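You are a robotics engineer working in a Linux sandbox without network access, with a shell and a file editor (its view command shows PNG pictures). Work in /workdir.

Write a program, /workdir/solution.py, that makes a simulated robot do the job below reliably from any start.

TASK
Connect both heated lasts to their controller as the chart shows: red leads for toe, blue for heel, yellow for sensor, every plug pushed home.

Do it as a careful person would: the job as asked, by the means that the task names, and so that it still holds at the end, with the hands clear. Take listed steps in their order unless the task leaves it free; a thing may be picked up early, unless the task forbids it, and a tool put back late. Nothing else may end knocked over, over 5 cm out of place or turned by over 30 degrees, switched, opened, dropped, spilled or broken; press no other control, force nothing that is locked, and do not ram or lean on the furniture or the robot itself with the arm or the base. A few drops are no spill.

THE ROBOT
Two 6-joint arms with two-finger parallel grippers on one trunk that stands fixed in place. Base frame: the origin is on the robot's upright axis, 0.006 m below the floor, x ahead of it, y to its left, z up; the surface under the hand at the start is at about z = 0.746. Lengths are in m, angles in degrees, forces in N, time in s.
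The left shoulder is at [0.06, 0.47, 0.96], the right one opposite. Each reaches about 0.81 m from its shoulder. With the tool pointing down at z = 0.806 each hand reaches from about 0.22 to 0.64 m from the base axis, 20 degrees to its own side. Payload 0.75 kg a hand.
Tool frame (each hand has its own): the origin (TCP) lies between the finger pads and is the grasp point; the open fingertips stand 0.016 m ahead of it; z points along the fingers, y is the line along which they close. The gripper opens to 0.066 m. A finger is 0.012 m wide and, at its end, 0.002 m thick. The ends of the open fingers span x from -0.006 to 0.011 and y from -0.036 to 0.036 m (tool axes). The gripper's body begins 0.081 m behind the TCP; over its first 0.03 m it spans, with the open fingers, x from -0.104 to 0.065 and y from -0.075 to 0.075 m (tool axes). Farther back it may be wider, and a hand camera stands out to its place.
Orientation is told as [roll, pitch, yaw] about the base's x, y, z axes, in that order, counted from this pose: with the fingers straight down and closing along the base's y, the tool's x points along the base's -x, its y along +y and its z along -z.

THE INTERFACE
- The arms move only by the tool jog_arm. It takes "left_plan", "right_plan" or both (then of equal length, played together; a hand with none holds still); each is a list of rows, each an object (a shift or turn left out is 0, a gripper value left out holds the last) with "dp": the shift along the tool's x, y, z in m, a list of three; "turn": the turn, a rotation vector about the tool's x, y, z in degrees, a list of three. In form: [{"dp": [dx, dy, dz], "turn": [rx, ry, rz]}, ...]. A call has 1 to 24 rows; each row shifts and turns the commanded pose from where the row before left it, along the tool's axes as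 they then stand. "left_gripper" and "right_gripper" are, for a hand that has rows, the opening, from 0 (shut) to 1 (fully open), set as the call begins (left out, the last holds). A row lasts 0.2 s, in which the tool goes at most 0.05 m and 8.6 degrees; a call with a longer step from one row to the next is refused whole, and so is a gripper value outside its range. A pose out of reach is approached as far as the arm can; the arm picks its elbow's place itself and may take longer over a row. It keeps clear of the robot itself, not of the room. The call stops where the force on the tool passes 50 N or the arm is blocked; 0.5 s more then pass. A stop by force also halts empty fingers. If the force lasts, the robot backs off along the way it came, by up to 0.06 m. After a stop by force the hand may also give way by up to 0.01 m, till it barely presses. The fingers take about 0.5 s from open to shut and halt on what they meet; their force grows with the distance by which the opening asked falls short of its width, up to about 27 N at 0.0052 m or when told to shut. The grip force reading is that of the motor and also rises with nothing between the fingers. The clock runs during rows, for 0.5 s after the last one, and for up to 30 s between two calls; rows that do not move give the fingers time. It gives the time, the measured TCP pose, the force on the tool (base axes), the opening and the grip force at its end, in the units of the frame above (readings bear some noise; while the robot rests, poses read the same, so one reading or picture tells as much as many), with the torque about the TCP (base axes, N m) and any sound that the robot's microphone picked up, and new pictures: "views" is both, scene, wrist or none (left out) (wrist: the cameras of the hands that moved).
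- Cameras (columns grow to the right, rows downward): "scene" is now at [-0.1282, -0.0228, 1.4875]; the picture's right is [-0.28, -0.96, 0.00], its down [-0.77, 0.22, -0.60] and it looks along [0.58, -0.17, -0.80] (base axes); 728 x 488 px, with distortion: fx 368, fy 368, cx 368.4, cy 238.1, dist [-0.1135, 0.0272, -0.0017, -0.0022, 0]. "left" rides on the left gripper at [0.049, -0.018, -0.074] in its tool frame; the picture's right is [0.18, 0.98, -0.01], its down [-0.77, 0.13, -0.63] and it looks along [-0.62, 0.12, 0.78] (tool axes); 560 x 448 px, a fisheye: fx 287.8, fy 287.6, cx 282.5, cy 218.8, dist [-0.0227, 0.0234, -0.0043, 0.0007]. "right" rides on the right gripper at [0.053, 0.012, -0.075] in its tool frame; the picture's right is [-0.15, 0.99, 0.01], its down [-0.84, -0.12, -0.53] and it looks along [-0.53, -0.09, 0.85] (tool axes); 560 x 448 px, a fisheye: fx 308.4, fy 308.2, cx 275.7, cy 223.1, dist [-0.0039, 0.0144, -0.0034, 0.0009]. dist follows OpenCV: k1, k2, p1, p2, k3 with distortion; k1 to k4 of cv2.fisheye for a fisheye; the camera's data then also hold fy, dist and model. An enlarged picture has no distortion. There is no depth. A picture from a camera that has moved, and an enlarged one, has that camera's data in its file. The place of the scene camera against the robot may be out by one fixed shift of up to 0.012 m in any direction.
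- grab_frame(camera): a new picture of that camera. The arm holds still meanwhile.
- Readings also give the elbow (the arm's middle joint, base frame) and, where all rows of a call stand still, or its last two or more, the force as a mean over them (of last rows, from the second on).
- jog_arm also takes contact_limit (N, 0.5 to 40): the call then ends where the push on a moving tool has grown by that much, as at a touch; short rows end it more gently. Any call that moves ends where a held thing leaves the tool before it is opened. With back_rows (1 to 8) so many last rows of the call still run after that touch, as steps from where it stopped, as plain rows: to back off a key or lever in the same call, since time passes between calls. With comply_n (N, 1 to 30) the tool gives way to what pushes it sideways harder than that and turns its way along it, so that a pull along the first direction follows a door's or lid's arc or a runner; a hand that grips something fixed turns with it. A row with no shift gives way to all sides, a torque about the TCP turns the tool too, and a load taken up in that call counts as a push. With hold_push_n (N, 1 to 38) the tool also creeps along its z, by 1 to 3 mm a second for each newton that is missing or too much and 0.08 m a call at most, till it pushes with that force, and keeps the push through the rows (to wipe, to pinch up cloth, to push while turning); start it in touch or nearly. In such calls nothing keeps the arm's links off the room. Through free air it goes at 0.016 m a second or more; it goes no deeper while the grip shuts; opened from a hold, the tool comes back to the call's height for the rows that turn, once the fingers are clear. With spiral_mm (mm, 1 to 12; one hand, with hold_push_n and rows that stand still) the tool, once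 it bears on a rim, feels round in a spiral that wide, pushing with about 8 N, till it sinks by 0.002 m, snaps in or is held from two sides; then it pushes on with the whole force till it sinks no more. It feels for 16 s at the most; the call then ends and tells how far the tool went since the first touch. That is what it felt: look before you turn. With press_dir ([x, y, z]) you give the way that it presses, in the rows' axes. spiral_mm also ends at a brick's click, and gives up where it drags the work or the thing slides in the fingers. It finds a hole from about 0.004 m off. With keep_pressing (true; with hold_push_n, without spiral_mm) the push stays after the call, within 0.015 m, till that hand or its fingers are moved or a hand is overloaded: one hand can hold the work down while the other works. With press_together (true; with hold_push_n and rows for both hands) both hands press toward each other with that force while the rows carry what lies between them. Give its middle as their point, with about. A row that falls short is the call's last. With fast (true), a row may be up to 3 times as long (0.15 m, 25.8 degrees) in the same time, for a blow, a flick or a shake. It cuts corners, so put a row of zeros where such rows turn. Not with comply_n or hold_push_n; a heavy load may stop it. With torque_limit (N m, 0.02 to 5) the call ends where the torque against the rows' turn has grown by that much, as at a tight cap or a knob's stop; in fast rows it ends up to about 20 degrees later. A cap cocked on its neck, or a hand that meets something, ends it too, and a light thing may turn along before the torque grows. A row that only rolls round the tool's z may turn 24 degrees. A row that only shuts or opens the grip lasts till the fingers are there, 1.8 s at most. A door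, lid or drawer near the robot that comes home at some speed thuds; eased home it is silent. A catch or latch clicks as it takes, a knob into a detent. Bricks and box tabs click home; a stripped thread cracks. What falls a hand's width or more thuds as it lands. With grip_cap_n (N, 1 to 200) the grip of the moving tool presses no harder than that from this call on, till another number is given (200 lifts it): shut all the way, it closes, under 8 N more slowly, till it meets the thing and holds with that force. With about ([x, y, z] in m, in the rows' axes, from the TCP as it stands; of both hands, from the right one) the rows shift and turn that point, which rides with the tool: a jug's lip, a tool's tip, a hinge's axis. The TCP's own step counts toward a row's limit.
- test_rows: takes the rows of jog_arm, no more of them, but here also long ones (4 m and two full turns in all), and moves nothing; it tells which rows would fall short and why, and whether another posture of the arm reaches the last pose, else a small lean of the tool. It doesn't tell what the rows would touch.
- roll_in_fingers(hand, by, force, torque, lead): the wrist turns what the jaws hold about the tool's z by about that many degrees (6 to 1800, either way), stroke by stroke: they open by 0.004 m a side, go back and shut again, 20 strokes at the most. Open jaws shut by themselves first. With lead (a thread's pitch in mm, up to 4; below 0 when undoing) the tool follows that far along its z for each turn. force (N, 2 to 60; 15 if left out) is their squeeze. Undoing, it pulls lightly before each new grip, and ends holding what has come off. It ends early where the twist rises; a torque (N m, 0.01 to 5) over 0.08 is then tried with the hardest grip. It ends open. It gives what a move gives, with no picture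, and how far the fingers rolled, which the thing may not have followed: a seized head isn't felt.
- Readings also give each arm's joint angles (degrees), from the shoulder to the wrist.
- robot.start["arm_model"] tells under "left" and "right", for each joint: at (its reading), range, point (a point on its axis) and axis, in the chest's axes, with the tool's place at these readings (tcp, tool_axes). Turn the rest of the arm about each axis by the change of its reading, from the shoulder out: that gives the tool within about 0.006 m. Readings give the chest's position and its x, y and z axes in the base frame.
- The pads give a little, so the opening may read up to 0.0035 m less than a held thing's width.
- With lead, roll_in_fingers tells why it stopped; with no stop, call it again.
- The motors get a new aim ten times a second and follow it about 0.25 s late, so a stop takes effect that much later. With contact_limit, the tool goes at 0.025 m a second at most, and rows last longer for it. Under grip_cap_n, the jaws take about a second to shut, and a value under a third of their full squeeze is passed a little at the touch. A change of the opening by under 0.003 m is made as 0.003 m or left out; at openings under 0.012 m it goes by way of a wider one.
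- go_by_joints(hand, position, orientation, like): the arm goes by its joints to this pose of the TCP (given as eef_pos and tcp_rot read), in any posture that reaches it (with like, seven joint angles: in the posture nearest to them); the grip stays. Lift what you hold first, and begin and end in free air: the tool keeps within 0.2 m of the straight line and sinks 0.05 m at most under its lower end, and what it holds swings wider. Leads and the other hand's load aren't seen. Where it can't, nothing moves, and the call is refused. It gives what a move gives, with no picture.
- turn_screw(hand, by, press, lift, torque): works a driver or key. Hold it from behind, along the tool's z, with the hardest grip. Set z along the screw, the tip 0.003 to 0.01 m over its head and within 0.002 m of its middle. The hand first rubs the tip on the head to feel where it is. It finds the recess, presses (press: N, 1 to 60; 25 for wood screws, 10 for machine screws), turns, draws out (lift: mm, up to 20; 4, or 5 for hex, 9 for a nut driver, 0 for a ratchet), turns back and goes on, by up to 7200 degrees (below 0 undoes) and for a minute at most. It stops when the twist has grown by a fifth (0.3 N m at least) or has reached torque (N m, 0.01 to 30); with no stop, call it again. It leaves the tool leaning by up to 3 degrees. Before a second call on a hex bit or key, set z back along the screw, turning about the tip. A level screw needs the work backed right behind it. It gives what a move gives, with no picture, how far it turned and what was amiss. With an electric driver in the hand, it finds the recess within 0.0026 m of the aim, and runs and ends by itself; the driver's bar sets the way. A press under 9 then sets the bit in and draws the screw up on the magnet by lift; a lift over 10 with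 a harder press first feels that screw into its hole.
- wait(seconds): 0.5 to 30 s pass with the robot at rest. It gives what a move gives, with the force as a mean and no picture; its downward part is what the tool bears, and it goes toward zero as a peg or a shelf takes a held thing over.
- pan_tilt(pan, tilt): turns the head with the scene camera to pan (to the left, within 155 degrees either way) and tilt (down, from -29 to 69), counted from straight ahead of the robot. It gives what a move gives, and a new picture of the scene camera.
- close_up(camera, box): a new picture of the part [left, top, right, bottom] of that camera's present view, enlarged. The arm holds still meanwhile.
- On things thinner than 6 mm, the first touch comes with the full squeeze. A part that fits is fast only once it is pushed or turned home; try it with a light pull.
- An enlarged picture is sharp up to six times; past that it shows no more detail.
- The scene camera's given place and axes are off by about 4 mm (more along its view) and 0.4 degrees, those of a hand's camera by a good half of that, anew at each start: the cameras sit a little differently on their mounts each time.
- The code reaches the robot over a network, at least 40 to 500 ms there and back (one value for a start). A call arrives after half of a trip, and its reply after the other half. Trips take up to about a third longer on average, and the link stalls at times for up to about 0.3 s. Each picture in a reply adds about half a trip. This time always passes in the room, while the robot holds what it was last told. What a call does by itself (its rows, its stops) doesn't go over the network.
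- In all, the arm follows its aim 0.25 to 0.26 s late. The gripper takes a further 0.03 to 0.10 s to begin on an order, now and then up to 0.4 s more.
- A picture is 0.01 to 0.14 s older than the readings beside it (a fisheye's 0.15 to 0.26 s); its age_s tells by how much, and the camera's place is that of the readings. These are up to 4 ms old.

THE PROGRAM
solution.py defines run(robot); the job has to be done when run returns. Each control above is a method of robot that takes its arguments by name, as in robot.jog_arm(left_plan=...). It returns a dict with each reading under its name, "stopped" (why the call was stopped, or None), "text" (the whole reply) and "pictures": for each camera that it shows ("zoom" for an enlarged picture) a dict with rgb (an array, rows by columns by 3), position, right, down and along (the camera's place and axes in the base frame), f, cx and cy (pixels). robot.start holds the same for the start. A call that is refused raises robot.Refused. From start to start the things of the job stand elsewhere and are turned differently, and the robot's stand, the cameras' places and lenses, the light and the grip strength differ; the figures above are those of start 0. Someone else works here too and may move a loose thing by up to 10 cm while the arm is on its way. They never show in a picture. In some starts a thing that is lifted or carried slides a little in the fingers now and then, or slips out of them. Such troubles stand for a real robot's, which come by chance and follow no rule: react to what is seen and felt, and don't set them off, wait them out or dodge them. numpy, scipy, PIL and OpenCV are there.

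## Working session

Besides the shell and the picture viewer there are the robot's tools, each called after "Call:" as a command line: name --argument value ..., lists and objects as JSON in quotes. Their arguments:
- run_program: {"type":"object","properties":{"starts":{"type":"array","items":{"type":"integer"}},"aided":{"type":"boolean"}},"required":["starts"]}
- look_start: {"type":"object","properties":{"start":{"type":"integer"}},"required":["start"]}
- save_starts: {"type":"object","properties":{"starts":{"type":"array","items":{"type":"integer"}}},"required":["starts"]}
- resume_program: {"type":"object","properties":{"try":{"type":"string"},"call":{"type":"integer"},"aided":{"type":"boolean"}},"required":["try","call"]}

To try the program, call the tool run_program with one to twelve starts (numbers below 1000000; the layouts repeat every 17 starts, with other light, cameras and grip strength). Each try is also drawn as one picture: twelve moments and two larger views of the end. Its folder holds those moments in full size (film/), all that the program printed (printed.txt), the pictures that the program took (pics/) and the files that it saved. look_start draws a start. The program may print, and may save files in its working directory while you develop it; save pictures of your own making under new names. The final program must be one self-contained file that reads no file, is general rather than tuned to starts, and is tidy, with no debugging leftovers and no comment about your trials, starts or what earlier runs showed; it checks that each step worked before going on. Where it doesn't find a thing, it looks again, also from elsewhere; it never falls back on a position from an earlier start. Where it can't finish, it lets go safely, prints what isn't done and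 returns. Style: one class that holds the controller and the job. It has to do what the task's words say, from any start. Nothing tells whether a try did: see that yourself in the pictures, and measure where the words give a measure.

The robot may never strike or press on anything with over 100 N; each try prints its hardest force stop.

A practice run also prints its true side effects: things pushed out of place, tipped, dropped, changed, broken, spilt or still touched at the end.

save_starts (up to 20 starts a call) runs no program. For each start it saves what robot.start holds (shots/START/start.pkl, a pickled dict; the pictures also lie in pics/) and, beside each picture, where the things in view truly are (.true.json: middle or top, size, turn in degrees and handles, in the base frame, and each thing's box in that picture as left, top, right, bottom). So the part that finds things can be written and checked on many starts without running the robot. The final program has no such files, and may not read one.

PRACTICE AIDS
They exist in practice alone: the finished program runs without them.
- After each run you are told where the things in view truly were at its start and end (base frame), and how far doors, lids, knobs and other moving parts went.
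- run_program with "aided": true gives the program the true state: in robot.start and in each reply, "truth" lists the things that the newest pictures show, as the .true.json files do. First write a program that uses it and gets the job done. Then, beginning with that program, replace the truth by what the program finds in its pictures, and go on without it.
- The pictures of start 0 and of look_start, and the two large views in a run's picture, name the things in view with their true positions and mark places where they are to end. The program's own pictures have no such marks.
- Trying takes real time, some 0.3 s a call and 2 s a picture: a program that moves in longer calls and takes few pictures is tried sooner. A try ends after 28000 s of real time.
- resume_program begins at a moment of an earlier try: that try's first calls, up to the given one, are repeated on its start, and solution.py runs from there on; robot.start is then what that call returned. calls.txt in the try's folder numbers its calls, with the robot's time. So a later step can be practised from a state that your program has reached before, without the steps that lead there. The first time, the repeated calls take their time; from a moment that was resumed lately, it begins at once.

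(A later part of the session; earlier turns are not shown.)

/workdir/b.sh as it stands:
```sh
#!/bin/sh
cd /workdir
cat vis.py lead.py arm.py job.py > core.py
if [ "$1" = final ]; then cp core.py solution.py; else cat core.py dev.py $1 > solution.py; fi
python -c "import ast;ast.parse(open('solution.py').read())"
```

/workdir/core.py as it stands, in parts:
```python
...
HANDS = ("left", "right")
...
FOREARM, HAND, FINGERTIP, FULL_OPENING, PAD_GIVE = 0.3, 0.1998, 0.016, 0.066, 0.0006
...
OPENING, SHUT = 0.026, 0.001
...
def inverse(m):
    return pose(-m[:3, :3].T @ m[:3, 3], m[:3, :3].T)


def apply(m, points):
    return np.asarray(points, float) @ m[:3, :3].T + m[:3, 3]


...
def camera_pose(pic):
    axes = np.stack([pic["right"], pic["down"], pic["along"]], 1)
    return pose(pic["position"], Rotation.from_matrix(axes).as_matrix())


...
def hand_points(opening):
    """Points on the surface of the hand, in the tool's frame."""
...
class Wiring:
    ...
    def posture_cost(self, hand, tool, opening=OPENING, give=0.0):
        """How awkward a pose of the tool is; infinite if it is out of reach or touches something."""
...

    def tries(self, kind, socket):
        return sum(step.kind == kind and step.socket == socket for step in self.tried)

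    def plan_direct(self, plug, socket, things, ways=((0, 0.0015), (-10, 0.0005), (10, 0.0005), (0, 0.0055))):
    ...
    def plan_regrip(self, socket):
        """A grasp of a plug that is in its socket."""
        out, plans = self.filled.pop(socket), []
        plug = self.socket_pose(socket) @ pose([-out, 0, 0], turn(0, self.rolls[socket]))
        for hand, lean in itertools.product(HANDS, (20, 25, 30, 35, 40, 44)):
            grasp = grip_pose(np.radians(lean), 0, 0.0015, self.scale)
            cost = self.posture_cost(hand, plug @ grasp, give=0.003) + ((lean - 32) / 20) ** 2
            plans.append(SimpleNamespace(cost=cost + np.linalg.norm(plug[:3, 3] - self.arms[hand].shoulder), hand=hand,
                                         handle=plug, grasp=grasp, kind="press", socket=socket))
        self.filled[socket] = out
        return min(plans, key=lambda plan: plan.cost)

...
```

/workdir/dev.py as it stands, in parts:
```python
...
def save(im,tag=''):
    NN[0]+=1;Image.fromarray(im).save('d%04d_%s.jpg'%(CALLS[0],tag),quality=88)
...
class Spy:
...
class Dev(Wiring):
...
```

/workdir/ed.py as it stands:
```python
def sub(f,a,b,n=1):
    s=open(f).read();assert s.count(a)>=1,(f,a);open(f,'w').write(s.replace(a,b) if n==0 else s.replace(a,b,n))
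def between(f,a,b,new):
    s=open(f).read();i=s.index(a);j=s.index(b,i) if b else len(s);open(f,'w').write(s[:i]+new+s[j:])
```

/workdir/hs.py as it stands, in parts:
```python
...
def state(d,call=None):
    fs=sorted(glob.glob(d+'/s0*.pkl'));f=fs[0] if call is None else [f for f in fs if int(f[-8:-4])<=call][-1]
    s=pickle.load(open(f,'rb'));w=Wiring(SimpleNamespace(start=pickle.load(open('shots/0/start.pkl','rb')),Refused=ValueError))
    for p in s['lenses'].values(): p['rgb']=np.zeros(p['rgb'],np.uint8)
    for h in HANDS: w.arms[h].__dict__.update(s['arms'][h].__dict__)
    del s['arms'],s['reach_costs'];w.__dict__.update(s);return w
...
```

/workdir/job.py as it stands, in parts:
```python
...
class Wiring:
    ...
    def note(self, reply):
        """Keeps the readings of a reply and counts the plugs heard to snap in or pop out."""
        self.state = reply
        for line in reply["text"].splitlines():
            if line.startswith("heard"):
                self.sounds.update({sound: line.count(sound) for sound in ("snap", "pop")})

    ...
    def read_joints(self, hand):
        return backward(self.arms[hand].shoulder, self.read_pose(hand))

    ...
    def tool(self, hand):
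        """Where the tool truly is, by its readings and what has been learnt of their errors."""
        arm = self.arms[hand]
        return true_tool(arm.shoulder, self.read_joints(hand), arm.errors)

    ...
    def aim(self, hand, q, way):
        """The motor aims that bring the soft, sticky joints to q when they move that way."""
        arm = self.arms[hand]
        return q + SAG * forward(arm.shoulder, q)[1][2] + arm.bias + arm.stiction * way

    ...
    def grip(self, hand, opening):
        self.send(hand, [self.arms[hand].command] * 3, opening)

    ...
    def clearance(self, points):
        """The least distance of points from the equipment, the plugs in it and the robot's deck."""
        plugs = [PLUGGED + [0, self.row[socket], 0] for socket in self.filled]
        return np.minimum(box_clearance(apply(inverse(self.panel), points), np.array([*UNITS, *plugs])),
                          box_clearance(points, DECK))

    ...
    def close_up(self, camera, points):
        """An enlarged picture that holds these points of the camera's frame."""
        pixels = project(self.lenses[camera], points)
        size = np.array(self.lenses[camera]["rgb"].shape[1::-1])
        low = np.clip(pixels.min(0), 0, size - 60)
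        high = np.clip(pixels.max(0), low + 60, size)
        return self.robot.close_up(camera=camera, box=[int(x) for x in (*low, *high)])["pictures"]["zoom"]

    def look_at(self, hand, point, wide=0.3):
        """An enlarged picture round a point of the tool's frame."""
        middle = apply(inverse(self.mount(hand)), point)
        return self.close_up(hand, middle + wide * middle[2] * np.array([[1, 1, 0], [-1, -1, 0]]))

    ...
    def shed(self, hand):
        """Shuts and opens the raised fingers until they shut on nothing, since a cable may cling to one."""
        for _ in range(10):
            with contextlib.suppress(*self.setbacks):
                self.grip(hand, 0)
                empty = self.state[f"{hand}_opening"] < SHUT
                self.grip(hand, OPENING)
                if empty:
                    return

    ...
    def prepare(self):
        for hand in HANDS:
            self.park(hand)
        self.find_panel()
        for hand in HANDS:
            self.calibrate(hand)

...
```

View /workdir/v/m.png

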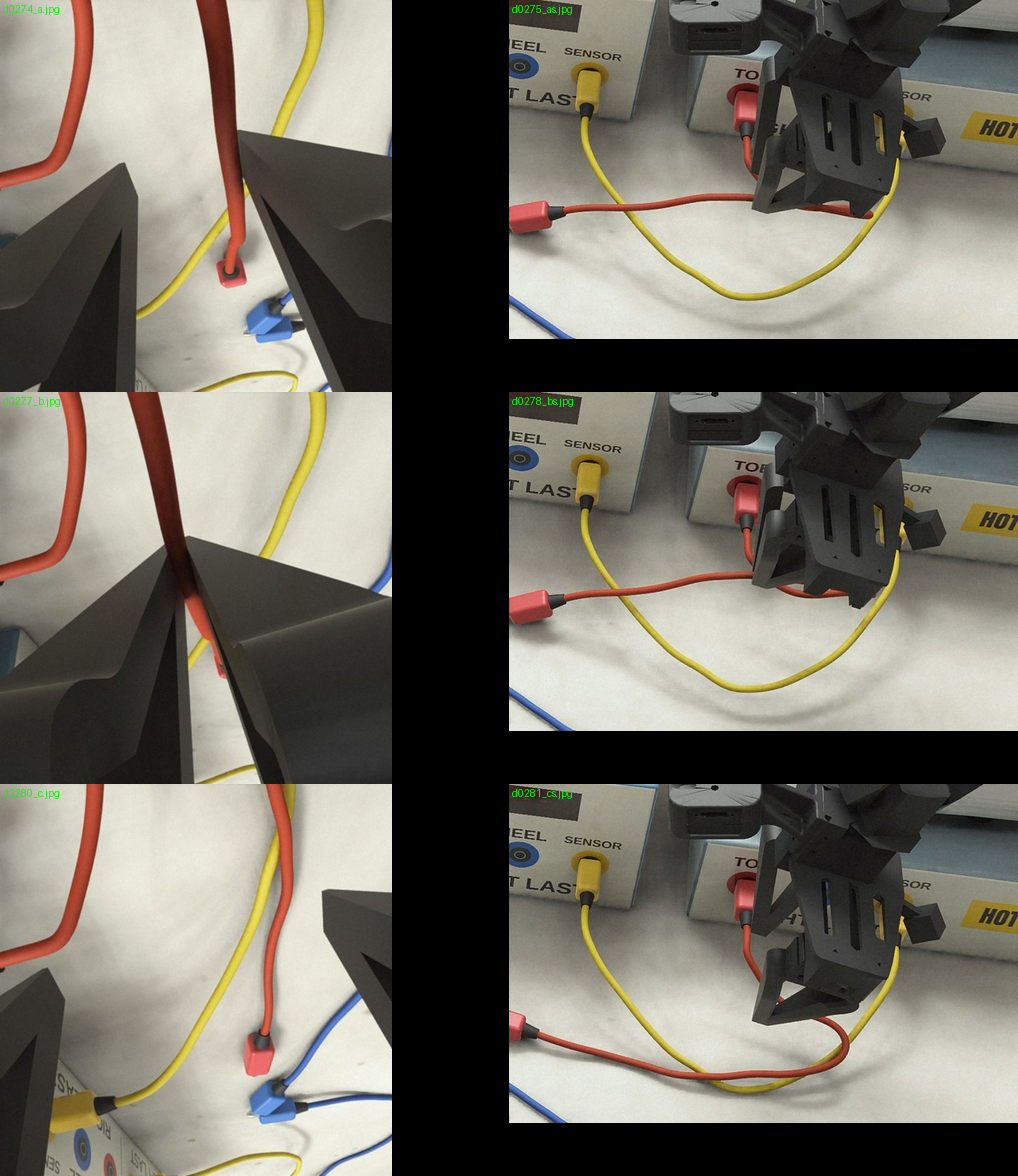

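```bash
cd /workdir && python - <<'EOF'
from ed import *
sub('job.py','''        for _ in range(10):
            with contextlib.suppress(*self.setbacks):
                self.grip(hand, 0)
                empty = self.state[f"{hand}_opening"] < SHUT
                self.grip(hand, OPENING)
''','''        roomy = self.clearance(apply(self.tool(hand), hand_points(FULL_OPENING))) > 0.003
        for _ in range(10):
            with contextlib.suppress(*self.setbacks):
                self.grip(hand, 0)
                empty = self.state[f"{hand}_opening"] < SHUT
                self.grip(hand, FULL_OPENING if roomy and not empty else OPENING)
''')
EOF
cat > res.py <<'EOF'

RUN,CALL,H='043_start295',361,'left'
RESUME=(RUN,CALL)
def run(robot):
    s=Dev(Spy(robot));s.prepare();h=H;a=s.arms[h]
    def shot(tag):
        save(s.look_at(h,[0,0,0.005],.45)['rgb'],tag)
        c=apply(inverse(camera_pose(s.lenses['scene'])),s.tool(h)[:3,3])
        save(s.close_up('scene',c+[[.13,.1,0],[-.13,-.1,0]])['rgb'],tag+'s')
    s.note(s.robot.wait(seconds=.5))
    a.command=s.aim(h,s.read_joints(h),0)
    shot('a');s.shed(h);shot('b')
EOF
./b.sh res.py; awk '$1>=226 && $1<=256' runs/043_start299/log.txt | cut -c1-200 | grep -v ' mv '; echo; awk '$1>=264 && $1<=286' runs/043_start309/log.txt | cut -c1-200 | grep -v ' mv '
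```

```text
 227   held [0.73, 0.9] [ 4.1  0.9 -5.3] [-0.   2.8 -0.2] c-0 0.0137 21.7
 227   ring 0.80 [-1.3 -0.3 -0.7] plug [-48.4   8.9  -2.7] [9.9 2.6 0.2]
 230   held [0.87] [-0.1  0.   0.1] [ 0.  -0.2  0.1] c-1 0.0137 22.2
 230   ring 0.31 [-0.   0.  -0.1] plug [-36.7   0.2   0.8] [10.  -0.5  0.3]
 234    f 6 [-20. -14.   4.] [ 0.   0.2 -0.1] rot [-0.1  0.2  0.4] off [ 2.2  1.4 -1.1]
 235    f 11 [-28. -15.   6.] [-0.2  0.4 -0.1] rot [ 0.2 -0.1  0.2] off [ 4.   2.8 -0.6]
 236    f 15 [-30. -16.   6.] [-0.1  0.5 -0.1] rot [ 0.5 -0.4  0.2] off [10.1  1.9  3.2]
 237    f 19 [-31. -13.   3.] [-0.4  0.5 -0.2] rot [ 0.7 -0.6  0.2] off [16.8  1.4  3.7]
 238   PUSH False [ 0.3  1.5 -0.8] 6:[ 2.2  1.4 -1.1] 11:[ 4.   2.8 -0.6] 15:[10.1  1.9  3.2] 19:[16.8  1.4  3.7] end [16.8  1.5  3.7]
 246 SURVEY False home [2, 5, 7, 10] [6] ['roo', 'r#o', 'b##', 'boo', 'y##', 'yoo'] t=594
 246 STEP right red 6 cost 0.9 at [-15.4 -23.7   0. ] [10. -0. -0.] grasp [-35.   0.  -0.] z11 SHIFT-press 
 250   plug [0.83] [-4.8  1.3  1.6] [-3.9  3.1 -0.6]
 253   grip 0.0143 22.5
 254    f 6 [-22. -11.   6.] [-0.4  0.2 -0.2] rot [-0.2  0.4  0.2] off [-6.3  1.3  1.3]
 255    !! jog_arm None ['heard: snap']
 255    f 11 [-25. -12.   4.] [-0.4  0.3 -0.3] rot [-0.1  0.1 -0. ] off [-4.1  1.1  0.7]
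 256   PUSH True [-6.3  1.2  1.8] 6:[-6.3  1.3  1.3] 11:[-4.1  1.1  0.7] end [-4.   0.9  0.8]

 264   held [0.85] [-0.1  0.   0. ] [ 0.   0.3 -0. ] c-1 0.013 32.9
 264   ring 0.22 [-0.   0.  -0.2] plug [-38.   -0.1  -0.8] [-0.2  0.1  0.8]
 268    f 6 [-13.   9.   3.] [-0.1 -0.  -0. ] rot [ 0.3  0.1 -0.2] off [ 0.8 -0.4 -0.1]
 269   PUSH False [ 0.7 -0.2 -0.1] 6:[ 0.8 -0.4 -0.1] end [ 5.1 -0.1  0.7]
 276 SURVEY False home [0, 3, 6, 7, 9, 10] [2] ['r##', 'r##', 'b##', 'bo?', 'yoo', 'y#o'] t=718
 276 STEP left yellow 2 cost 0.7 at [-22.  218.5   0. ] [0. 0. 0.] grasp [-40.   0.  -0.] z11 SHIFT-press 
 279   plug [0.9] [0.7 1.5 1.9] [-0.5 -0.5 -3.2]
 282   grip 0.013 32.7
 283    f 6 [-10.   7.   0.] [-0.  0. -0.] rot [0.1 0.1 0. ] off [-5.6  0.6  2.3]
 284    !! jog_arm None ['heard: snap']
 284    f 11 [-12.   2.  -0.] [ 0.   0.3 -0.1] rot [ 0.2 -0.1 -0.2] off [-1.   0.7  2.3]
 285   PUSH True [-8.1  0.6  1.9] 6:[-5.6  0.6  2.3] 11:[-1.   0.7  2.3] end [-0.8  0.9  2.2]
```

Call:
resume_program --try "043_start295" --call 373

```text
start 295: the program ran to its end; ended at 877 s after 9 calls; force stops 1, the hardest at 50 N; side effects: none; picture: runs/045_start295/film.png
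truly, at the start (base frame, m): red lead middle [0.428, 0.153, 0.743]; red plug middle [0.378, 0.313, 0.744], turned -59.0 degrees; red plug middle [0.375, 0.03, 0.745], turned -157.0 degrees; blue lead middle [0.426, 0.152, 0.741]; blue plug middle [0.464, 0.318, 0.744], turned -75.0 degrees; blue plug middle [0.403, -0.02, 0.745], turned -100.0 degrees; yellow lead middle [0.5, 0.093, 0.741]; yellow plug middle [0.447, 0.253, 0.744], turned 144.0 degrees; yellow plug middle [0.465, -0.064, 0.744], turned -149.0 degrees; red lead middle [0.346, -0.238, 0.741]; red plug middle [0.412, -0.084, 0.744], turned -90.0 degrees; red plug middle [0.385, -0.377, 0.744], turned -83.0 degrees; blue lead middle [0.449, -0.331, 0.741]; blue plug middle [0.438, -0.164, 0.745], turned -74.0 degrees; blue plug middle [0.421, -0.502, 0.744], turned -159.0 degrees; yellow lead middle [0.316, -0.357, 0.741]
truly, at the end (base frame, m): red lead middle [0.44, 0.198, 0.753]; red plug middle [0.554, 0.21, 0.78], turned -77.0 degrees; red plug middle [0.37, 0.069, 0.744], turned 153.0 degrees; blue lead middle [0.452, 0.075, 0.755]; blue plug middle [0.545, 0.164, 0.78], turned -18.0 degrees; blue plug middle [0.51, -0.027, 0.78], turned 164.0 degrees; yellow lead middle [0.457, 0.053, 0.761]; yellow plug middle [0.539, 0.119, 0.781], turned 153.0 degrees; yellow plug middle [0.504, -0.072, 0.78], turned 80.0 degrees; red lead middle [0.398, -0.202, 0.758]; red plug middle [0.494, -0.117, 0.78], turned -22.0 degrees; red plug middle [0.457, -0.308, 0.78], turned 147.0 degrees; blue lead middle [0.363, -0.193, 0.742]; blue plug middle [0.364, -0.023, 0.745], turned -114.0 degrees; blue plug middle [0.375, -0.367, 0.744], turned -71.0 degrees; yellow lead middle [0.379, -0.288, 0.767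]
```

```bash
cd /workdir && cat runs/045_start295/log.txt; ./b.sh; awk '$1>=305 && $1<=330' runs/043_start295/log.txt | cut -c1-200 | grep -v ' mv '; echo; awk '$1>=208 && $1<=237' runs/043_start301/log.txt | cut -c1-200 | grep -v ' mv '; echo;  awk '$1>=238 && $1<=272' runs/043_start303/log.txt | cut -c1-200
```

```text
 365   grip 0.0027 32.9
 367   grip 0.0 24.6
 368   !! SHED 4
 308    f 6 [-8.  4.  1.] [0.3 0.3 0.1] rot [-0.2  0.2  0. ] off [ 5.1 -0.7 -1.4]
 309    f 11 [-37.  25.  10.] [ 0.1 -0.   0.1] rot [ 0.1  0.6 -0.2] off [ 5.9 -0.8 -1.7]
 310    !! jog_arm stopped in row 4 (left hand): the force on the tool passed its limit at 50 N (the readings are from after the stop); the commanded pose is now the measured one ['stopped in row 4 (l
 310    f 15 [-1. -0.  3.] [-0.  -0.1 -0. ] rot [ 0.3  0.8 -0. ] off [ 6.  -0.6 -1.6]
 311   PUSH False [ 0.  -0.9 -0.9] 6:[ 5.1 -0.7 -1.4] 11:[ 5.9 -0.8 -1.7] 15:[ 6.  -0.6 -1.6] end [ 6.  -0.6 -1.6]
 319 SURVEY False home [1, 2, 4, 6, 8, 9, 11] [5] ['r##', 'roo', 'b##', 'boo', 'y##', 'y##'] t=796
 319 STEP left yellow 5 cost 0.7 at [-21.3  23.    0. ] [-20.   0.  -0.] grasp [-30.   0.  -0.] z11 SHIFT-press 
 323   plug [0.84] [0.4 0.3 0.9] [-0.6  0.1 -2.4]
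 326   grip 0.0132 33.4
 327    f 6 [-24.  17.   5.] [-0.1  0.  -0. ] rot [-0.3 -0.3  0.1] off [-2.8 -0.7  0.9]
 328    !! jog_arm None ['heard: snap']
 328    f 11 [-37.  24.   9.] [-0.   0.1 -0.2] rot [-0.3 -0.2  0.1] off [-0.3 -0.8  0.8]
 329   PUSH True [-7.1 -0.2  1.1] 6:[-2.8 -0.7  0.9] 11:[-0.3 -0.8  0.8] end [-0.4 -0.7  0.9]

 208   held [0.83] [ 0.1  0.  -0.1] [-0.  -0.1  0.1] c-1 0.0132 27.5
 208   ring 0.38 [-0.  -0.3 -0.3] plug [-39.5  -1.2   1.1] [-20.4  -0.3   0. ]
 212    f 6 [-14.   4.   7.] [0.1 0.3 0.3] rot [0.2 0.5 0.2] off [ 1.5 -1.8 -1.4]
 213    f 11 [-36.  19.   8.] [-0.2 -0.2  0.2] rot [0.1 0.5 0.1] off [ 1.8 -2.3 -2.6]
 214    f 15 [-33.  15.   4.] [-0.2 -0.1 -0.3] rot [-0.2 -0.2 -0.1] off [ 7.3 -0.7 -2.1]
 215    !! jog_arm stopped in row 4 (left hand): the force on the tool passed its limit at 50 N (the readings are from after the stop); the commanded pose is now the measured one ['stopped in row 4 (l
 215    f 19 [-4.  3.  4.] [-0.1  0.  -0.1] rot [-0.2  0.2 -0.3] off [ 7.4 -1.2 -1.8]
 216    f 16 [-39.  17.  10.] [-0.3  0.3 -0.1] rot [-0.2  0.5 -0.2] off [ 8.1 -1.  -2.2]
 217    !! jog_arm stopped in row 4 (left hand): the force on the tool passed its limit at 50 N (the readings are from after the stop); the commanded pose is now the measured one ['stopped in row 4 (l
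 217    f 16 [-1. -2.  3.] [-0.1 -0.2  0.1] rot [ 0.1  0.4 -0.6] off [ 8.  -0.2 -1.7]
 218   PUSH False [ 0.7 -1.6 -0.9] 6:[ 1.5 -1.8 -1.4] 11:[ 1.8 -2.3 -2.6] 15:[ 7.3 -0.7 -2.1] 19:[ 7.4 -1.2 -1.8] 16:[ 8.1 -1.  -2.2] 16:[ 8.  -0.2 -1.7] end [ 8.  -0.3 -1.8]
 226 SURVEY False home [2, 8, 11] [5] ['roo', 'roo', 'boo', 'boo', 'y##', 'y##'] t=553
 226 STEP left yellow 5 cost 0.8 at [-21.5  23.    0. ] [-20.   0.  -0.] grasp [-35.   0.  -0.] z11 SHIFT-press 
 230   plug [0.86] [1.6 0.4 0.3] [-0.5 -0.8 -1.3]
 233   grip 0.0132 26.7
 234    f 6 [-29.  16.   5.] [-0.2 -0.1  0. ] rot [ 0.2  0.2 -0.1] off [-4.5 -0.3  0.1]
 235    !! jog_arm None ['heard: snap']
 235    f 11 [-34.  16.   6.] [-0.2  0.1 -0. ] rot [ 0.1 -0.1 -0.3] off [ 0.1 -0.5 -0.4]
 236   PUSH True [-6.3 -0.4  0.5] 6:[-4.5 -0.3  0.1] 11:[ 0.1 -0.5 -0.4] end [-0.2 -0.   0.5]

 238   held [0.94] [ 0.1 -0.1  0.1] [-0.  -0.3  0.4] c-2 0.0131 30.8
 239    mv [2.  0.1 2. ] [-7. 10.  3.]
 240   held [0.84] [-0.7 -0.2  0.5] [-0.  -0.3 -0.5] c-2 0.0131 30.7
 240   ring 0.66 [-0.4  0.1 -1.3] plug [-55.   -7.2   3.8] [ 0.1 -0.1 -1. ]
 241    mv [ 0.4  0.1 -1.1] [-10.  13.   4.]
 242    mv [ 0.6 -0.8  1. ] [-12.  14.   3.]
 243   held [0.92] [ 0.3  0.1 -0.4] [-0.   0.7  0.2] c-3 0.0131 31.4
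 243   ring 0.42 [-0.   0.1  0.3] plug [-38.8  -0.7   0.3] [ 0.2  0.7 -0.2]
 244    mv [ 0.8 -1.6  0.4] [-6.  7.  3.]
 245    mv [ 1.2 -0.9  1.6] [-13.  16.   2.]
 246    mv [-4.7 -4.1  0.8] [-16.  16.   4.]
 247    f 6 [-29.  23.   7.] [-0.1 -0.2  0.1] rot [-0.   0.4  0.1] off [-0.7 -4.9  0.1]
 248   PUSH False [-0.7 -4.3  0.8] 6:[-0.7 -4.9  0.1] end [-0.8 -5.9  0.9]
 249    mv [ 0.9  0.1 -2.4] [  9. -10.  -5.]
 250    mv [-0.5  0.7 -3.2] [ 12. -16.  -6.]
 251   held [0.92] [0.1 0.  0. ] [-0.  -0.1  0.1] c-2 0.0131 31.9
 251   ring 0.86 [-0.3  0.1 -0.2] plug [-56.8  -6.3  -3. ] [ 0.2  0.1 -0.1]
 252    mv [-0.4 -0.1 -2.5] [ 0. -2. -6.]
 253    mv [ 0.2 -1.   1.1] [-12.  14.   2.]
 254   held [0.87] [-0.2 -0.   0. ] [ 0.   0.2 -0.1] c-3 0.0131 31.2
 254   ring 0.39 [-0.  -0.3  0.3] plug [-39.6  -0.7   0.8] [-0.1  0.2  0.1]
 255    mv [-0.1 -1.1  1.9] [-7.  8.  3.]
 256    mv [-0.6 -0.1 -0.2] [-13.  15.   3.]
 257    mv [-3.3 -0.8 -0. ] [-16.  17.   6.]
 258    f 6 [-21.  13.   6.] [ 0.1 -0.   0.2] rot [0.3 0.4 0.3] off [ 0.9 -0.7 -0.3]
 259   PUSH False [ 0.6 -0.8 -0.1] 6:[ 0.9 -0.7 -0.3] end [ 0.7 -0.9 -0.2]
 260    mv [-1.   0.8 -2.5] [ 12. -16.  -6.]
 261    mv [-0.2  1.5 -3.8] [ 12. -16.  -6.]
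 262   held [0.9] [0.1 0.  0. ] [-0.  -0.3  0.1] c-2 0.0131 31.2
 262   ring 0.88 [-0.2  0.3 -0.1] plug [-56.6  -5.5  -3.7] [ 0.5 -0.  -0.2]
 263    mv [-1.3  1.  -3.1] [-0.  1. -5.]
 264    mv [ 1.6 -1.1  1. ] [-12.  14.   2.]
 265   held [0.87] [-0.1 -0.  -0. ] [ 0.   0.2 -0.1] c-2 0.0131 31.1
 265   ring 0.39 [-0.  -0.2 -0.2] plug [-38.1  -1.1   1.2] [-0.5  0.1 -0. ]
 266    mv [-0.1 -0.4  1.2] [-7.  9.  3.]
 267    mv [0.4 1.5 0.4] [-10.  13.   3.]
 268    mv [-3.1 -0.4 -0.2] [-16.  17.   5.]
 269    f 6 [-16.  12.   3.] [-0.1  0.  -0.1] rot [-0.3 -0.3 -0.3] off [6.7 0.2 0.4]
 270    !! jog_arm None ['heard: snap']
 270    f 11 [-26.  17.   4.] [-0.1 -0.   0. ] rot [-0.1 -0.3 -0.3] off [11.7  0.2  0.3]
 271   PUSH True [ 0.9 -0.4 -0.3] 6:[6.7 0.2 0.4] 11:[11.7  0.2  0.3] end [11.7 -0.   0.4]
```

```bash
cd /workdir && python - <<'EOF'
from ed import *
sub('job.py','''            cost = self.posture_cost(hand, plug @ grasp, give=0.003) + ((lean - 32) / 20) ** 2
            plans.append(SimpleNamespace(cost=cost + np.linalg.norm(plug[:3, 3] - self.arms[hand].shoulder), hand=hand,
                                         handle=plug, grasp=grasp, kind="press", socket=socket))
''','''            cost = (self.posture_cost(hand, plug @ grasp, give=0.003) + ((lean - 32) / 20) ** 2
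                    + np.linalg.norm(plug[:3, 3] - self.arms[hand].shoulder) + self.tries("press", socket, [hand]) / 5)
            plans.append(SimpleNamespace(cost=cost, hand=hand, handle=plug, grasp=grasp, kind="press", socket=socket))
''')
sub('job.py','''    def tries(self, kind, socket):
        return sum(step.kind == kind and step.socket == socket for step in self.tried)
''','''    def tries(self, kind, socket, hands=HANDS):
        return sum(step.kind == kind and step.socket == socket and step.hand in hands for step in self.tried)
''')
EOF
./b.sh && awk 'length>120' core.py
```

```text
(no output)
```

Call:
run_program --starts '[306,307,308,310,312,314,315,317,318,319,320,322]'

```text
start 306: the program ran to its end; ended at 777 s after 411 calls; force stops 0; side effects: none; picture: runs/046_start306/film.png
truly, at the start (base frame, m): red lead middle [0.368, 0.097, 0.749]; red plug middle [0.36, 0.27, 0.753], turned -50.0 degrees; red plug middle [0.327, -0.071, 0.753], turned -176.0 degrees; blue lead middle [0.534, 0.135, 0.749]; blue plug middle [0.522, 0.311, 0.753], turned -72.0 degrees; blue plug middle [0.55, -0.04, 0.753], turned -108.0 degrees; yellow lead middle [0.496, 0.046, 0.749]; yellow plug middle [0.511, 0.22, 0.753], turned -62.0 degrees; yellow plug middle [0.428, -0.116, 0.753], turned -146.0 degrees; red lead middle [0.445, -0.403, 0.749]; red plug middle [0.441, -0.23, 0.754], turned -94.0 degrees; red plug middle [0.485, -0.571, 0.753], turned -89.0 degrees; blue lead middle [0.46, -0.306, 0.749]; blue plug middle [0.351, -0.168, 0.753], turned -47.0 degrees; blue plug middle [0.557, -0.452, 0.753], turned 169.0 degrees; yellow lead middle [0.348, -0.413, 0.749]
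truly, at the end (base frame, m): red lead middle [0.453, 0.082, 0.78]; red plug middle [0.529, 0.184, 0.791], turned 43.0 degrees; red plug middle [0.545, -0.005, 0.791], turned 97.0 degrees; blue lead middle [0.458, 0.036, 0.775]; blue plug middle [0.533, 0.136, 0.791], turned 5.0 degrees; blue plug middle [0.548, -0.053, 0.79], turned -124.0 degrees; yellow lead middle [0.461, -0.013, 0.777]; yellow plug middle [0.539, 0.089, 0.791], turned 5.0 degrees; yellow plug middle [0.555, -0.101, 0.791], turned -120.0 degrees; red lead middle [0.487, -0.255, 0.769]; red plug middle [0.557, -0.149, 0.791], turned 68.0 degrees; red plug middle [0.572, -0.338, 0.791], turned -86.0 degrees; blue lead middle [0.49, -0.291, 0.767]; blue plug middle [0.561, -0.197, 0.791], turned 1.0 degrees; blue plug middle [0.576, -0.386, 0.791], turned -88.0 degrees; yellow lead middle [0.49, -0.343, 0.777]
All twelve plugs are home.

start 307: the program ran to its end; ended at 918 s after 475 calls; force stops 0; side effects: none; picture: runs/046_start307/film.png
truly, at the start (base frame, m): red lead middle [0.289, 0.091, 0.749]; red plug middle [0.338, 0.243, 0.751], turned -92.0 degrees; red plug middle [0.334, -0.067, 0.751], turned -101.0 degrees; blue lead middle [0.296, 0.101, 0.748]; blue plug middle [0.219, 0.257, 0.751], turned -60.0 degrees; blue plug middle [0.356, -0.062, 0.751], turned -127.0 degrees; yellow lead middle [0.459, 0.2, 0.748]; yellow plug middle [0.409, 0.369, 0.751], turned -94.0 degrees; yellow plug middle [0.482, 0.031, 0.751], turned -72.0 degrees; red lead middle [0.447, -0.225, 0.748]; red plug middle [0.457, -0.052, 0.751], turned -74.0 degrees; red plug middle [0.441, -0.399, 0.751], turned -121.0 degrees; blue lead middle [0.511, -0.314, 0.748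]; blue plug middle [0.495, -0.142, 0.751], turned -63.0 degrees; blue plug middle [0.561, -0.479, 0.751], turned -103.0 degrees; yellow lead middle [0.371, -0.341, 0.748]
truly, at the end (base frame, m): red lead middle [0.411, 0.152, 0.767]; red plug middle [0.469, 0.263, 0.786], turned 46.0 degrees; red plug middle [0.508, 0.07, 0.786], turned 176.0 degrees; blue lead middle [0.419, 0.106, 0.771]; blue plug middle [0.478, 0.22, 0.786], turned 70.0 degrees; blue plug middle [0.517, 0.026, 0.786], turned -85.0 degrees; yellow lead middle [0.43, 0.06, 0.77]; yellow plug middle [0.526, -0.018, 0.786], turned -77.0 degrees; yellow plug middle [0.488, 0.176, 0.786], turned -108.0 degrees; red lead middle [0.475, -0.174, 0.771]; red plug middle [0.534, -0.062, 0.786], turned 49.0 degrees; red plug middle [0.572, -0.256, 0.786], turned -135.0 degrees; blue lead middle [0.485, -0.218, 0.77]; blue plug middle [0.543, -0.106, 0.786], turned -79.0 degrees; blue plug middle [0.581, -0.3, 0.786], turned -79.0 degrees; yellow lead middle [0.492, -0.259, 0.772]
All twelve plugs are home.

start 308: the program ran to its end; ended at 1029 s after 512 calls; force stops 0; side effects: none; picture: runs/046_start308/film.png
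truly, at the start (base frame, m): red lead middle [0.378, 0.131, 0.753]; red plug middle [0.415, 0.3, 0.756], turned -76.0 degrees; red plug middle [0.298, -0.022, 0.756], turned -128.0 degrees; blue lead middle [0.355, 0.103, 0.752]; blue plug middle [0.364, 0.278, 0.756], turned -49.0 degrees; blue plug middle [0.335, -0.068, 0.756], turned -154.0 degrees; yellow lead middle [0.492, 0.023, 0.752]; yellow plug middle [0.473, 0.2, 0.756], turned -44.0 degrees; yellow plug middle [0.508, -0.154, 0.756], turned -135.0 degrees; red lead middle [0.379, -0.235, 0.752]; red plug middle [0.392, -0.063, 0.756], turned -69.0 degrees; red plug middle [0.321, -0.397, 0.756], turned 177.0 degrees; blue lead middle [0.384, -0.366, 0.752]; blue plug middle [0.441, -0.2, 0.756], turned -93.0 degrees; blue plug middle [0.329, -0.532, 0.756], turned -125.0 degrees; yellow lead middle [0.263, -0.322, 0.752]
truly, at the end (base frame, m): red lead middle [0.487, 0.079, 0.775]; red plug middle [0.586, 0.159, 0.792], turned -37.0 degrees; red plug middle [0.547, -0.03, 0.792], turned 83.0 degrees; blue lead middle [0.477, 0.036, 0.777]; blue plug middle [0.577, 0.113, 0.792], turned -18.0 degrees; blue plug middle [0.537, -0.075, 0.792], turned 80.0 degrees; yellow lead middle [0.469, -0.01, 0.773]; yellow plug middle [0.57, 0.067, 0.792], turned -59.0 degrees; yellow plug middle [0.53, -0.122, 0.792], turned 176.0 degrees; red lead middle [0.417, -0.245, 0.777]; red plug middle [0.518, -0.167, 0.792], turned -24.0 degrees; red plug middle [0.477, -0.355, 0.792], turned 141.0 degrees; blue lead middle [0.408, -0.29, 0.775]; blue plug middle [0.508, -0.213, 0.792], turned -8.0 degrees; blue plug middle [0.467, -0.401, 0.792], turned 143.0 degrees; yellow lead middle [0.398, -0.334, 0.779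]
All twelve plugs are home.

start 310: the program ran to its end; ended at 976 s after 458 calls; force stops 0; side effects: none; picture: runs/046_start310/film.png
truly, at the start (base frame, m): red lead middle [0.36, 0.078, 0.734]; red plug middle [0.458, 0.201, 0.738], turned -102.0 degrees; red plug middle [0.375, -0.081, 0.738], turned -121.0 degrees; blue lead middle [0.48, 0.103, 0.734]; blue plug middle [0.547, 0.264, 0.738], turned -128.0 degrees; blue plug middle [0.438, -0.066, 0.738], turned -107.0 degrees; yellow lead middle [0.587, 0.009, 0.734]; yellow plug middle [0.57, 0.157, 0.738], turned -83.0 degrees; yellow plug middle [0.515, -0.151, 0.738], turned -99.0 degrees; red lead middle [0.407, -0.396, 0.734]; red plug middle [0.519, -0.302, 0.738], turned -135.0 degrees; red plug middle [0.401, -0.557, 0.738], turned -105.0 degrees; blue lead middle [0.355, -0.357, 0.736]; blue plug middle [0.486, -0.253, 0.738], turned -170.0 degrees; blue plug middle [0.298, -0.511, 0.738], turned -169.0 degrees; yellow lead middle [0.353, -0.409, 0.734]
truly, at the end (base frame, m): red lead middle [0.527, 0.035, 0.763]; red plug middle [0.627, 0.111, 0.775], turned 9.0 degrees; red plug middle [0.591, -0.075, 0.776], turned -101.0 degrees; blue lead middle [0.518, -0.013, 0.761]; blue plug middle [0.618, 0.064, 0.776], turned 8.0 degrees; blue plug middle [0.581, -0.122, 0.775], turned -172.0 degrees; yellow lead middle [0.51, -0.06, 0.759]; yellow plug middle [0.611, 0.017, 0.776], turned 79.0 degrees; yellow plug middle [0.575, -0.17, 0.776], turned -175.0 degrees; red lead middle [0.464, -0.293, 0.76]; red plug middle [0.563, -0.216, 0.776], turned -2.0 degrees; red plug middle [0.526, -0.403, 0.776], turned 128.0 degrees; blue lead middle [0.455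, -0.342, 0.758]; blue plug middle [0.554, -0.263, 0.776], turned 10.0 degrees; blue plug middle [0.517, -0.45, 0.776], turned 157.0 degrees; yellow lead middle [0.447, -0.386, 0.76]
All twelve plugs are home.

start 312: the program ran to its end; ended at 948 s after 450 calls; force stops 0; side effects: none; picture: runs/046_start312/film.png
truly, at the start (base frame, m): red lead middle [0.426, 0.154, 0.743]; red plug middle [0.376, 0.314, 0.744], turned -111.0 degrees; red plug middle [0.378, 0.015, 0.745], turned -142.0 degrees; blue lead middle [0.428, 0.153, 0.741]; blue plug middle [0.463, 0.322, 0.744], turned -74.0 degrees; blue plug middle [0.401, -0.018, 0.744], turned -151.0 degrees; yellow lead middle [0.485, 0.095, 0.741]; yellow plug middle [0.462, 0.267, 0.744], turned 129.0 degrees; yellow plug middle [0.47, -0.077, 0.744], turned -133.0 degrees; red lead middle [0.36, -0.236, 0.741]; red plug middle [0.414, -0.075, 0.744], turned -85.0 degrees; red plug middle [0.377, -0.402, 0.744], turned -60.0 degrees; blue lead middle [0.444, -0.33, 0.741]; blue plug middle [0.438, -0.159, 0.745], turned -58.0 degrees; blue plug middle [0.421, -0.502, 0.744], turned -180.0 degrees; yellow lead middle [0.327, -0.359, 0.741]
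truly, at the end (base frame, m): red lead middle [0.456, 0.128, 0.772]; red plug middle [0.553, 0.21, 0.78], turned -100.0 degrees; red plug middle [0.519, 0.019, 0.78], turned -100.0 degrees; blue lead middle [0.449, 0.081, 0.765]; blue plug middle [0.545, 0.165, 0.78], turned -59.0 degrees; blue plug middle [0.51, -0.027, 0.78], turned 83.0 degrees; yellow lead middle [0.441, 0.038, 0.764]; yellow plug middle [0.539, 0.119, 0.78], turned -47.0 degrees; yellow plug middle [0.503, -0.072, 0.78], turned 97.0 degrees; red lead middle [0.397, -0.196, 0.768]; red plug middle [0.494, -0.117, 0.781], turned -150.0 degrees; red plug middle [0.458, -0.308, 0.781], turned 81.0 degrees; blue lead middle [0.388, -0.248, 0.763]; blue plug middle [0.485, -0.162, 0.78], turned 37.0 degrees; blue plug middle [0.45, -0.353, 0.78], turned 90.0 degrees; yellow lead middle [0.378, -0.289, 0.768]
All twelve plugs are home.

start 314: the program ran to its end; ended at 734 s after 399 calls; force stops 0; side effects: none; picture: runs/046_start314/film.png
truly, at the start (base frame, m): red lead middle [0.289, 0.284, 0.736]; red plug middle [0.292, 0.455, 0.74], turned -109.0 degrees; red plug middle [0.29, 0.114, 0.74], turned -8.0 degrees; blue lead middle [0.347, 0.194, 0.738]; blue plug middle [0.36, 0.352, 0.74], turned -131.0 degrees; blue plug middle [0.433, 0.051, 0.74], turned 110.0 degrees; yellow lead middle [0.348, 0.267, 0.736]; yellow plug middle [0.397, 0.437, 0.74], turned -109.0 degrees; yellow plug middle [0.336, 0.093, 0.74], turned -95.0 degrees; red lead middle [0.308, -0.184, 0.736]; red plug middle [0.255, -0.038, 0.74], turned -11.0 degrees; red plug middle [0.254, -0.332, 0.74], turned -172.0 degrees; blue lead middle [0.438, -0.222, 0.736]; blue plug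 middle [0.428, -0.05, 0.74], turned -68.0 degrees; blue plug middle [0.459, -0.396, 0.74], turned -147.0 degrees; yellow lead middle [0.38, -0.281, 0.736]
truly, at the end (base frame, m): red lead middle [0.406, 0.219, 0.764]; red plug middle [0.489, 0.312, 0.777], turned 65.0 degrees; red plug middle [0.488, 0.122, 0.777], turned 156.0 degrees; blue lead middle [0.407, 0.168, 0.759]; blue plug middle [0.489, 0.265, 0.777], turned 54.0 degrees; blue plug middle [0.488, 0.074, 0.777], turned 152.0 degrees; yellow lead middle [0.405, 0.122, 0.761]; yellow plug middle [0.49, 0.217, 0.777], turned 54.0 degrees; yellow plug middle [0.491, 0.026, 0.777], turned 134.0 degrees; red lead middle [0.408, -0.125, 0.762]; red plug middle [0.488, -0.022, 0.777], turned -3.0 degrees; red plug middle [0.488, -0.212, 0.777], turned -95.0 degrees; blue lead middle [0.407, -0.168, 0.759]; blue plug middle [0.488, -0.069, 0.777], turned 17.0 degrees; blue plug middle [0.488, -0.26, 0.777], turned 150.0 degrees; yellow lead middle [0.405, -0.213, 0.762]
All twelve plugs are home.

start 315: the program ran to its end; ended at 730 s after 391 calls; force stops 0; side effects: none; picture: runs/046_start315/film.png
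truly, at the start (base frame, m): red lead middle [0.359, 0.227, 0.754]; red plug middle [0.397, 0.39, 0.756], turned 165.0 degrees; red plug middle [0.34, 0.059, 0.756], turned -17.0 degrees; blue lead middle [0.518, 0.16, 0.751]; blue plug middle [0.515, 0.332, 0.754], turned -57.0 degrees; blue plug middle [0.517, -0.014, 0.754], turned -113.0 degrees; yellow lead middle [0.353, 0.179, 0.752]; yellow plug middle [0.345, 0.354, 0.755], turned -72.0 degrees; yellow plug middle [0.343, 0.003, 0.754], turned -146.0 degrees; red lead middle [0.36, -0.26, 0.752]; red plug middle [0.382, -0.091, 0.755], turned -78.0 degrees; red plug middle [0.327, -0.431, 0.754], turned -3.0 degrees; blue lead middle [0.383, -0.211, 0.757]; blue plug middle [0.47, -0.103, 0.755], turned -160.0 degrees; blue plug middle [0.439, -0.339, 0.755], turned -44.0 degrees; yellow lead middle [0.365, -0.3, 0.753]
truly, at the end (base frame, m): red lead middle [0.451, 0.165, 0.776]; red plug middle [0.537, 0.255, 0.789], turned 29.0 degrees; red plug middle [0.524, 0.058, 0.789], turned -177.0 degrees; blue lead middle [0.448, 0.119, 0.773]; blue plug middle [0.533, 0.211, 0.789], turned 26.0 degrees; blue plug middle [0.521, 0.014, 0.789], turned -138.0 degrees; yellow lead middle [0.445, 0.073, 0.775]; yellow plug middle [0.533, 0.166, 0.789], turned 60.0 degrees; yellow plug middle [0.521, -0.031, 0.789], turned 92.0 degrees; red lead middle [0.43, -0.167, 0.775]; red plug middle [0.516, -0.076, 0.789], turned -26.0 degrees; red plug middle [0.502, -0.272, 0.789], turned 156.0 degrees; blue lead middle [0.427, -0.216, 0.773]; blue plug middle [0.513, -0.12, 0.789], turned 23.0 degrees; blue plug middle [0.499, -0.317, 0.789], turned 131.0 degrees; yellow lead middle [0.422, -0.258, 0.775]
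All twelve plugs are home.

start 317: the program ran to its end; ended at 825 s after 401 calls; force stops 0; side effects: none; picture: runs/046_start317/film.png
truly, at the start (base frame, m): red lead middle [0.29, 0.169, 0.741]; red plug middle [0.267, 0.337, 0.745], turned -39.0 degrees; red plug middle [0.238, 0.008, 0.745], turned -137.0 degrees; blue lead middle [0.402, 0.224, 0.742]; blue plug middle [0.409, 0.392, 0.745], turned -90.0 degrees; blue plug middle [0.453, 0.065, 0.745], turned -115.0 degrees; yellow lead middle [0.361, 0.22, 0.741]; yellow plug middle [0.369, 0.397, 0.745], turned -64.0 degrees; yellow plug middle [0.341, 0.043, 0.745], turned -138.0 degrees; red lead middle [0.294, -0.262, 0.741]; red plug middle [0.27, -0.092, 0.745], turned -60.0 degrees; red plug middle [0.272, -0.433, 0.745], turned -174.0 degrees; blue lead middle [0.44, -0.298, 0.742]; blue plug middle [0.463, -0.138, 0.746], turned -133.0 degrees; blue plug middle [0.451, -0.47, 0.745], turned -129.0 degrees; yellow lead middle [0.395, -0.175, 0.741]
truly, at the end (base frame, m): red lead middle [0.387, 0.204, 0.768]; red plug middle [0.461, 0.305, 0.782], turned 24.0 degrees; red plug middle [0.477, 0.114, 0.782], turned -161.0 degrees; blue lead middle [0.392, 0.154, 0.764]; blue plug middle [0.465, 0.258, 0.782], turned 32.0 degrees; blue plug middle [0.48, 0.067, 0.782], turned -162.0 degrees; yellow lead middle [0.394, 0.109, 0.767]; yellow plug middle [0.471, 0.211, 0.782], turned 16.0 degrees; yellow plug middle [0.486, 0.02, 0.782], turned 136.0 degrees; red lead middle [0.413, -0.133, 0.768]; red plug middle [0.488, -0.027, 0.782], turned 3.0 degrees; red plug middle [0.501, -0.219, 0.782], turned -173.0 degrees; blue lead middle [0.421, -0.179, 0.765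]; blue plug middle [0.492, -0.074, 0.782], turned 62.0 degrees; blue plug middle [0.507, -0.266, 0.782], turned 170.0 degrees; yellow lead middle [0.421, -0.224, 0.767]
All twelve plugs are home.

start 318: the program ran to its end; ended at 975 s after 474 calls; force stops 0; side effects: none; picture: runs/046_start318/film.png
truly, at the start (base frame, m): red lead middle [0.301, 0.151, 0.731]; red plug middle [0.388, 0.284, 0.738], turned -132.0 degrees; red plug middle [0.317, -0.003, 0.738], turned -58.0 degrees; blue lead middle [0.496, 0.139, 0.736]; blue plug middle [0.608, 0.271, 0.738], turned 168.0 degrees; blue plug middle [0.417, -0.013, 0.738], turned 67.0 degrees; yellow lead middle [0.514, 0.182, 0.734]; yellow plug middle [0.56, 0.348, 0.738], turned -143.0 degrees; yellow plug middle [0.502, 0.011, 0.738], turned -78.0 degrees; red lead middle [0.366, -0.293, 0.734]; red plug middle [0.421, -0.129, 0.738], turned -100.0 degrees; red plug middle [0.298, -0.45, 0.738], turned -129.0 degrees; blue lead middle [0.335, -0.215, 0.734]; blue plug middle [0.406, -0.057, 0.738], turned -116.0 degrees; blue plug middle [0.282, -0.381, 0.738], turned -124.0 degrees; yellow lead middle [0.445, -0.337, 0.734]
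truly, at the end (base frame, m): red lead middle [0.501, 0.138, 0.762]; red plug middle [0.602, 0.206, 0.774], turned -10.0 degrees; red plug middle [0.554, 0.018, 0.774], turned 165.0 degrees; blue lead middle [0.489, 0.087, 0.756]; blue plug middle [0.59, 0.162, 0.773], turned -30.0 degrees; blue plug middle [0.543, -0.027, 0.774], turned 80.0 degrees; yellow lead middle [0.478, 0.047, 0.757]; yellow plug middle [0.581, 0.116, 0.774], turned -53.0 degrees; yellow plug middle [0.533, -0.071, 0.774], turned 76.0 degrees; red lead middle [0.416, -0.192, 0.761]; red plug middle [0.52, -0.116, 0.774], turned -14.0 degrees; red plug middle [0.47, -0.304, 0.774], turned 18.0 degrees; blue lead middle [0.405, -0.233, 0.763]; blue plug middle [0.508, -0.161, 0.774], turned 14.0 degrees; blue plug middle [0.46, -0.349, 0.774], turned 72.0 degrees; yellow lead middle [0.393, -0.281, 0.759]
All twelve plugs are home.

start 319: the program ran to its end; ended at 851 s after 433 calls; force stops 0; side effects: none; picture: runs/046_start319/film.png
truly, at the start (base frame, m): red lead middle [0.37, 0.241, 0.752]; red plug middle [0.337, 0.376, 0.756], turned 130.0 degrees; red plug middle [0.283, 0.104, 0.756], turned -130.0 degrees; blue lead middle [0.495, 0.343, 0.752]; blue plug middle [0.522, 0.5, 0.756], turned -125.0 degrees; blue plug middle [0.522, 0.179, 0.756], turned -157.0 degrees; yellow lead middle [0.421, 0.254, 0.752]; yellow plug middle [0.445, 0.429, 0.756], turned -156.0 degrees; yellow plug middle [0.419, 0.08, 0.756], turned -95.0 degrees; red lead middle [0.384, -0.13, 0.752]; red plug middle [0.454, 0.026, 0.756], turned -112.0 degrees; red plug middle [0.332, -0.294, 0.756], turned -107.0 degrees; blue lead middle [0.392, -0.273, 0.752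]; blue plug middle [0.442, -0.111, 0.756], turned -73.0 degrees; blue plug middle [0.408, -0.438, 0.756], turned -110.0 degrees; yellow lead middle [0.312, -0.175, 0.752]
truly, at the end (base frame, m): red lead middle [0.459, 0.235, 0.779]; red plug middle [0.547, 0.331, 0.793], turned -95.0 degrees; red plug middle [0.529, 0.139, 0.793], turned -165.0 degrees; blue lead middle [0.453, 0.196, 0.773]; blue plug middle [0.542, 0.284, 0.793], turned 42.0 degrees; blue plug middle [0.525, 0.092, 0.792], turned -179.0 degrees; yellow lead middle [0.448, 0.144, 0.776]; yellow plug middle [0.54, 0.236, 0.793], turned -56.0 degrees; yellow plug middle [0.523, 0.045, 0.793], turned 134.0 degrees; red lead middle [0.426, -0.087, 0.778]; red plug middle [0.516, -0.001, 0.793], turned 85.0 degrees; red plug middle [0.498, -0.192, 0.793], turned 178.0 degrees; blue lead middle [0.421, -0.137, 0.776]; blue plug middle [0.512, -0.048, 0.793], turned -78.0 degrees; blue plug middle [0.493, -0.239, 0.793], turned 142.0 degrees; yellow lead middle [0.416, -0.184, 0.78]
All twelve plugs are home.

start 320: the program ran to its end; ended at 883 s after 435 calls; force stops 0; side effects: none; picture: runs/046_start320/film.png
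truly, at the start (base frame, m): red lead middle [0.352, 0.195, 0.737]; red plug middle [0.402, 0.362, 0.741], turned -98.0 degrees; red plug middle [0.311, 0.026, 0.741], turned -142.0 degrees; blue lead middle [0.474, 0.163, 0.739]; blue plug middle [0.527, 0.313, 0.742], turned -134.0 degrees; blue plug middle [0.51, -0.001, 0.741], turned -111.0 degrees; yellow lead middle [0.46, 0.293, 0.737]; yellow plug middle [0.433, 0.458, 0.741], turned -56.0 degrees; yellow plug middle [0.511, 0.135, 0.741], turned -128.0 degrees; red lead middle [0.355, -0.195, 0.741]; red plug middle [0.303, -0.035, 0.741], turned -61.0 degrees; red plug middle [0.306, -0.334, 0.741], turned -150.0 degrees; blue lead middle [0.491, -0.243, 0.737]; blue plug middle [0.451, -0.086, 0.741], turned -63.0 degrees; blue plug middle [0.487, -0.415, 0.741], turned -121.0 degrees; yellow lead middle [0.361, -0.246, 0.737]
truly, at the end (base frame, m): red lead middle [0.458, 0.212, 0.764]; red plug middle [0.538, 0.311, 0.776], turned 32.0 degrees; red plug middle [0.541, 0.116, 0.776], turned -169.0 degrees; blue lead middle [0.461, 0.161, 0.76]; blue plug middle [0.538, 0.265, 0.776], turned 50.0 degrees; blue plug middle [0.541, 0.07, 0.776], turned -178.0 degrees; yellow lead middle [0.463, 0.131, 0.762]; yellow plug middle [0.541, 0.22, 0.776], turned 31.0 degrees; yellow plug middle [0.544, 0.025, 0.776], turned 151.0 degrees; red lead middle [0.462, -0.119, 0.764]; red plug middle [0.543, -0.021, 0.776], turned 24.0 degrees; red plug middle [0.544, -0.216, 0.776], turned -165.0 degrees; blue lead middle [0.464, -0.165, 0.76]; blue plug middle [0.543, -0.067, 0.776], turned 6.0 degrees; blue plug middle [0.545, -0.262, 0.776], turned 167.0 degrees; yellow lead middle [0.465, -0.208, 0.762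]
All twelve plugs are home.

start 322: the program ran to its end; ended at 824 s after 423 calls; force stops 0; side effects: none; picture: runs/046_start322/film.png
truly, at the start (base frame, m): red lead middle [0.427, 0.166, 0.739]; red plug middle [0.476, 0.318, 0.743], turned -104.0 degrees; red plug middle [0.469, 0.005, 0.743], turned -87.0 degrees; blue lead middle [0.505, 0.053, 0.739]; blue plug middle [0.515, 0.228, 0.743], turned -41.0 degrees; blue plug middle [0.486, -0.12, 0.743], turned -122.0 degrees; yellow lead middle [0.289, 0.112, 0.739]; yellow plug middle [0.354, 0.258, 0.743], turned -88.0 degrees; yellow plug middle [0.349, -0.017, 0.743], turned -71.0 degrees; red lead middle [0.356, -0.215, 0.74]; red plug middle [0.363, -0.059, 0.743], turned 173.0 degrees; red plug middle [0.422, -0.345, 0.743], turned 20.0 degrees; blue lead middle [0.485, -0.239, 0.739]; blue plug middle [0.421, -0.088, 0.743], turned -25.0 degrees; blue plug middle [0.445, -0.394, 0.743], turned -135.0 degrees; yellow lead middle [0.352, -0.347, 0.741]
truly, at the end (base frame, m): red lead middle [0.461, 0.103, 0.762]; red plug middle [0.548, 0.195, 0.778], turned 9.0 degrees; red plug middle [0.534, -0.001, 0.778], turned 129.0 degrees; blue lead middle [0.458, 0.06, 0.765]; blue plug middle [0.545, 0.149, 0.778], turned -33.0 degrees; blue plug middle [0.531, -0.046, 0.778], turned -145.0 degrees; yellow lead middle [0.453, 0.009, 0.767]; yellow plug middle [0.543, 0.104, 0.778], turned -18.0 degrees; yellow plug middle [0.53, -0.091, 0.779], turned -46.0 degrees; red lead middle [0.44, -0.234, 0.767]; red plug middle [0.524, -0.137, 0.778], turned 28.0 degrees; red plug middle [0.509, -0.332, 0.778], turned 54.0 degrees; blue lead middle [0.434, -0.274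, 0.761]; blue plug middle [0.521, -0.182, 0.778], turned 55.0 degrees; blue plug middle [0.506, -0.377, 0.778], turned 117.0 degrees; yellow lead middle [0.43, -0.316, 0.761]
All twelve plugs are home.
```

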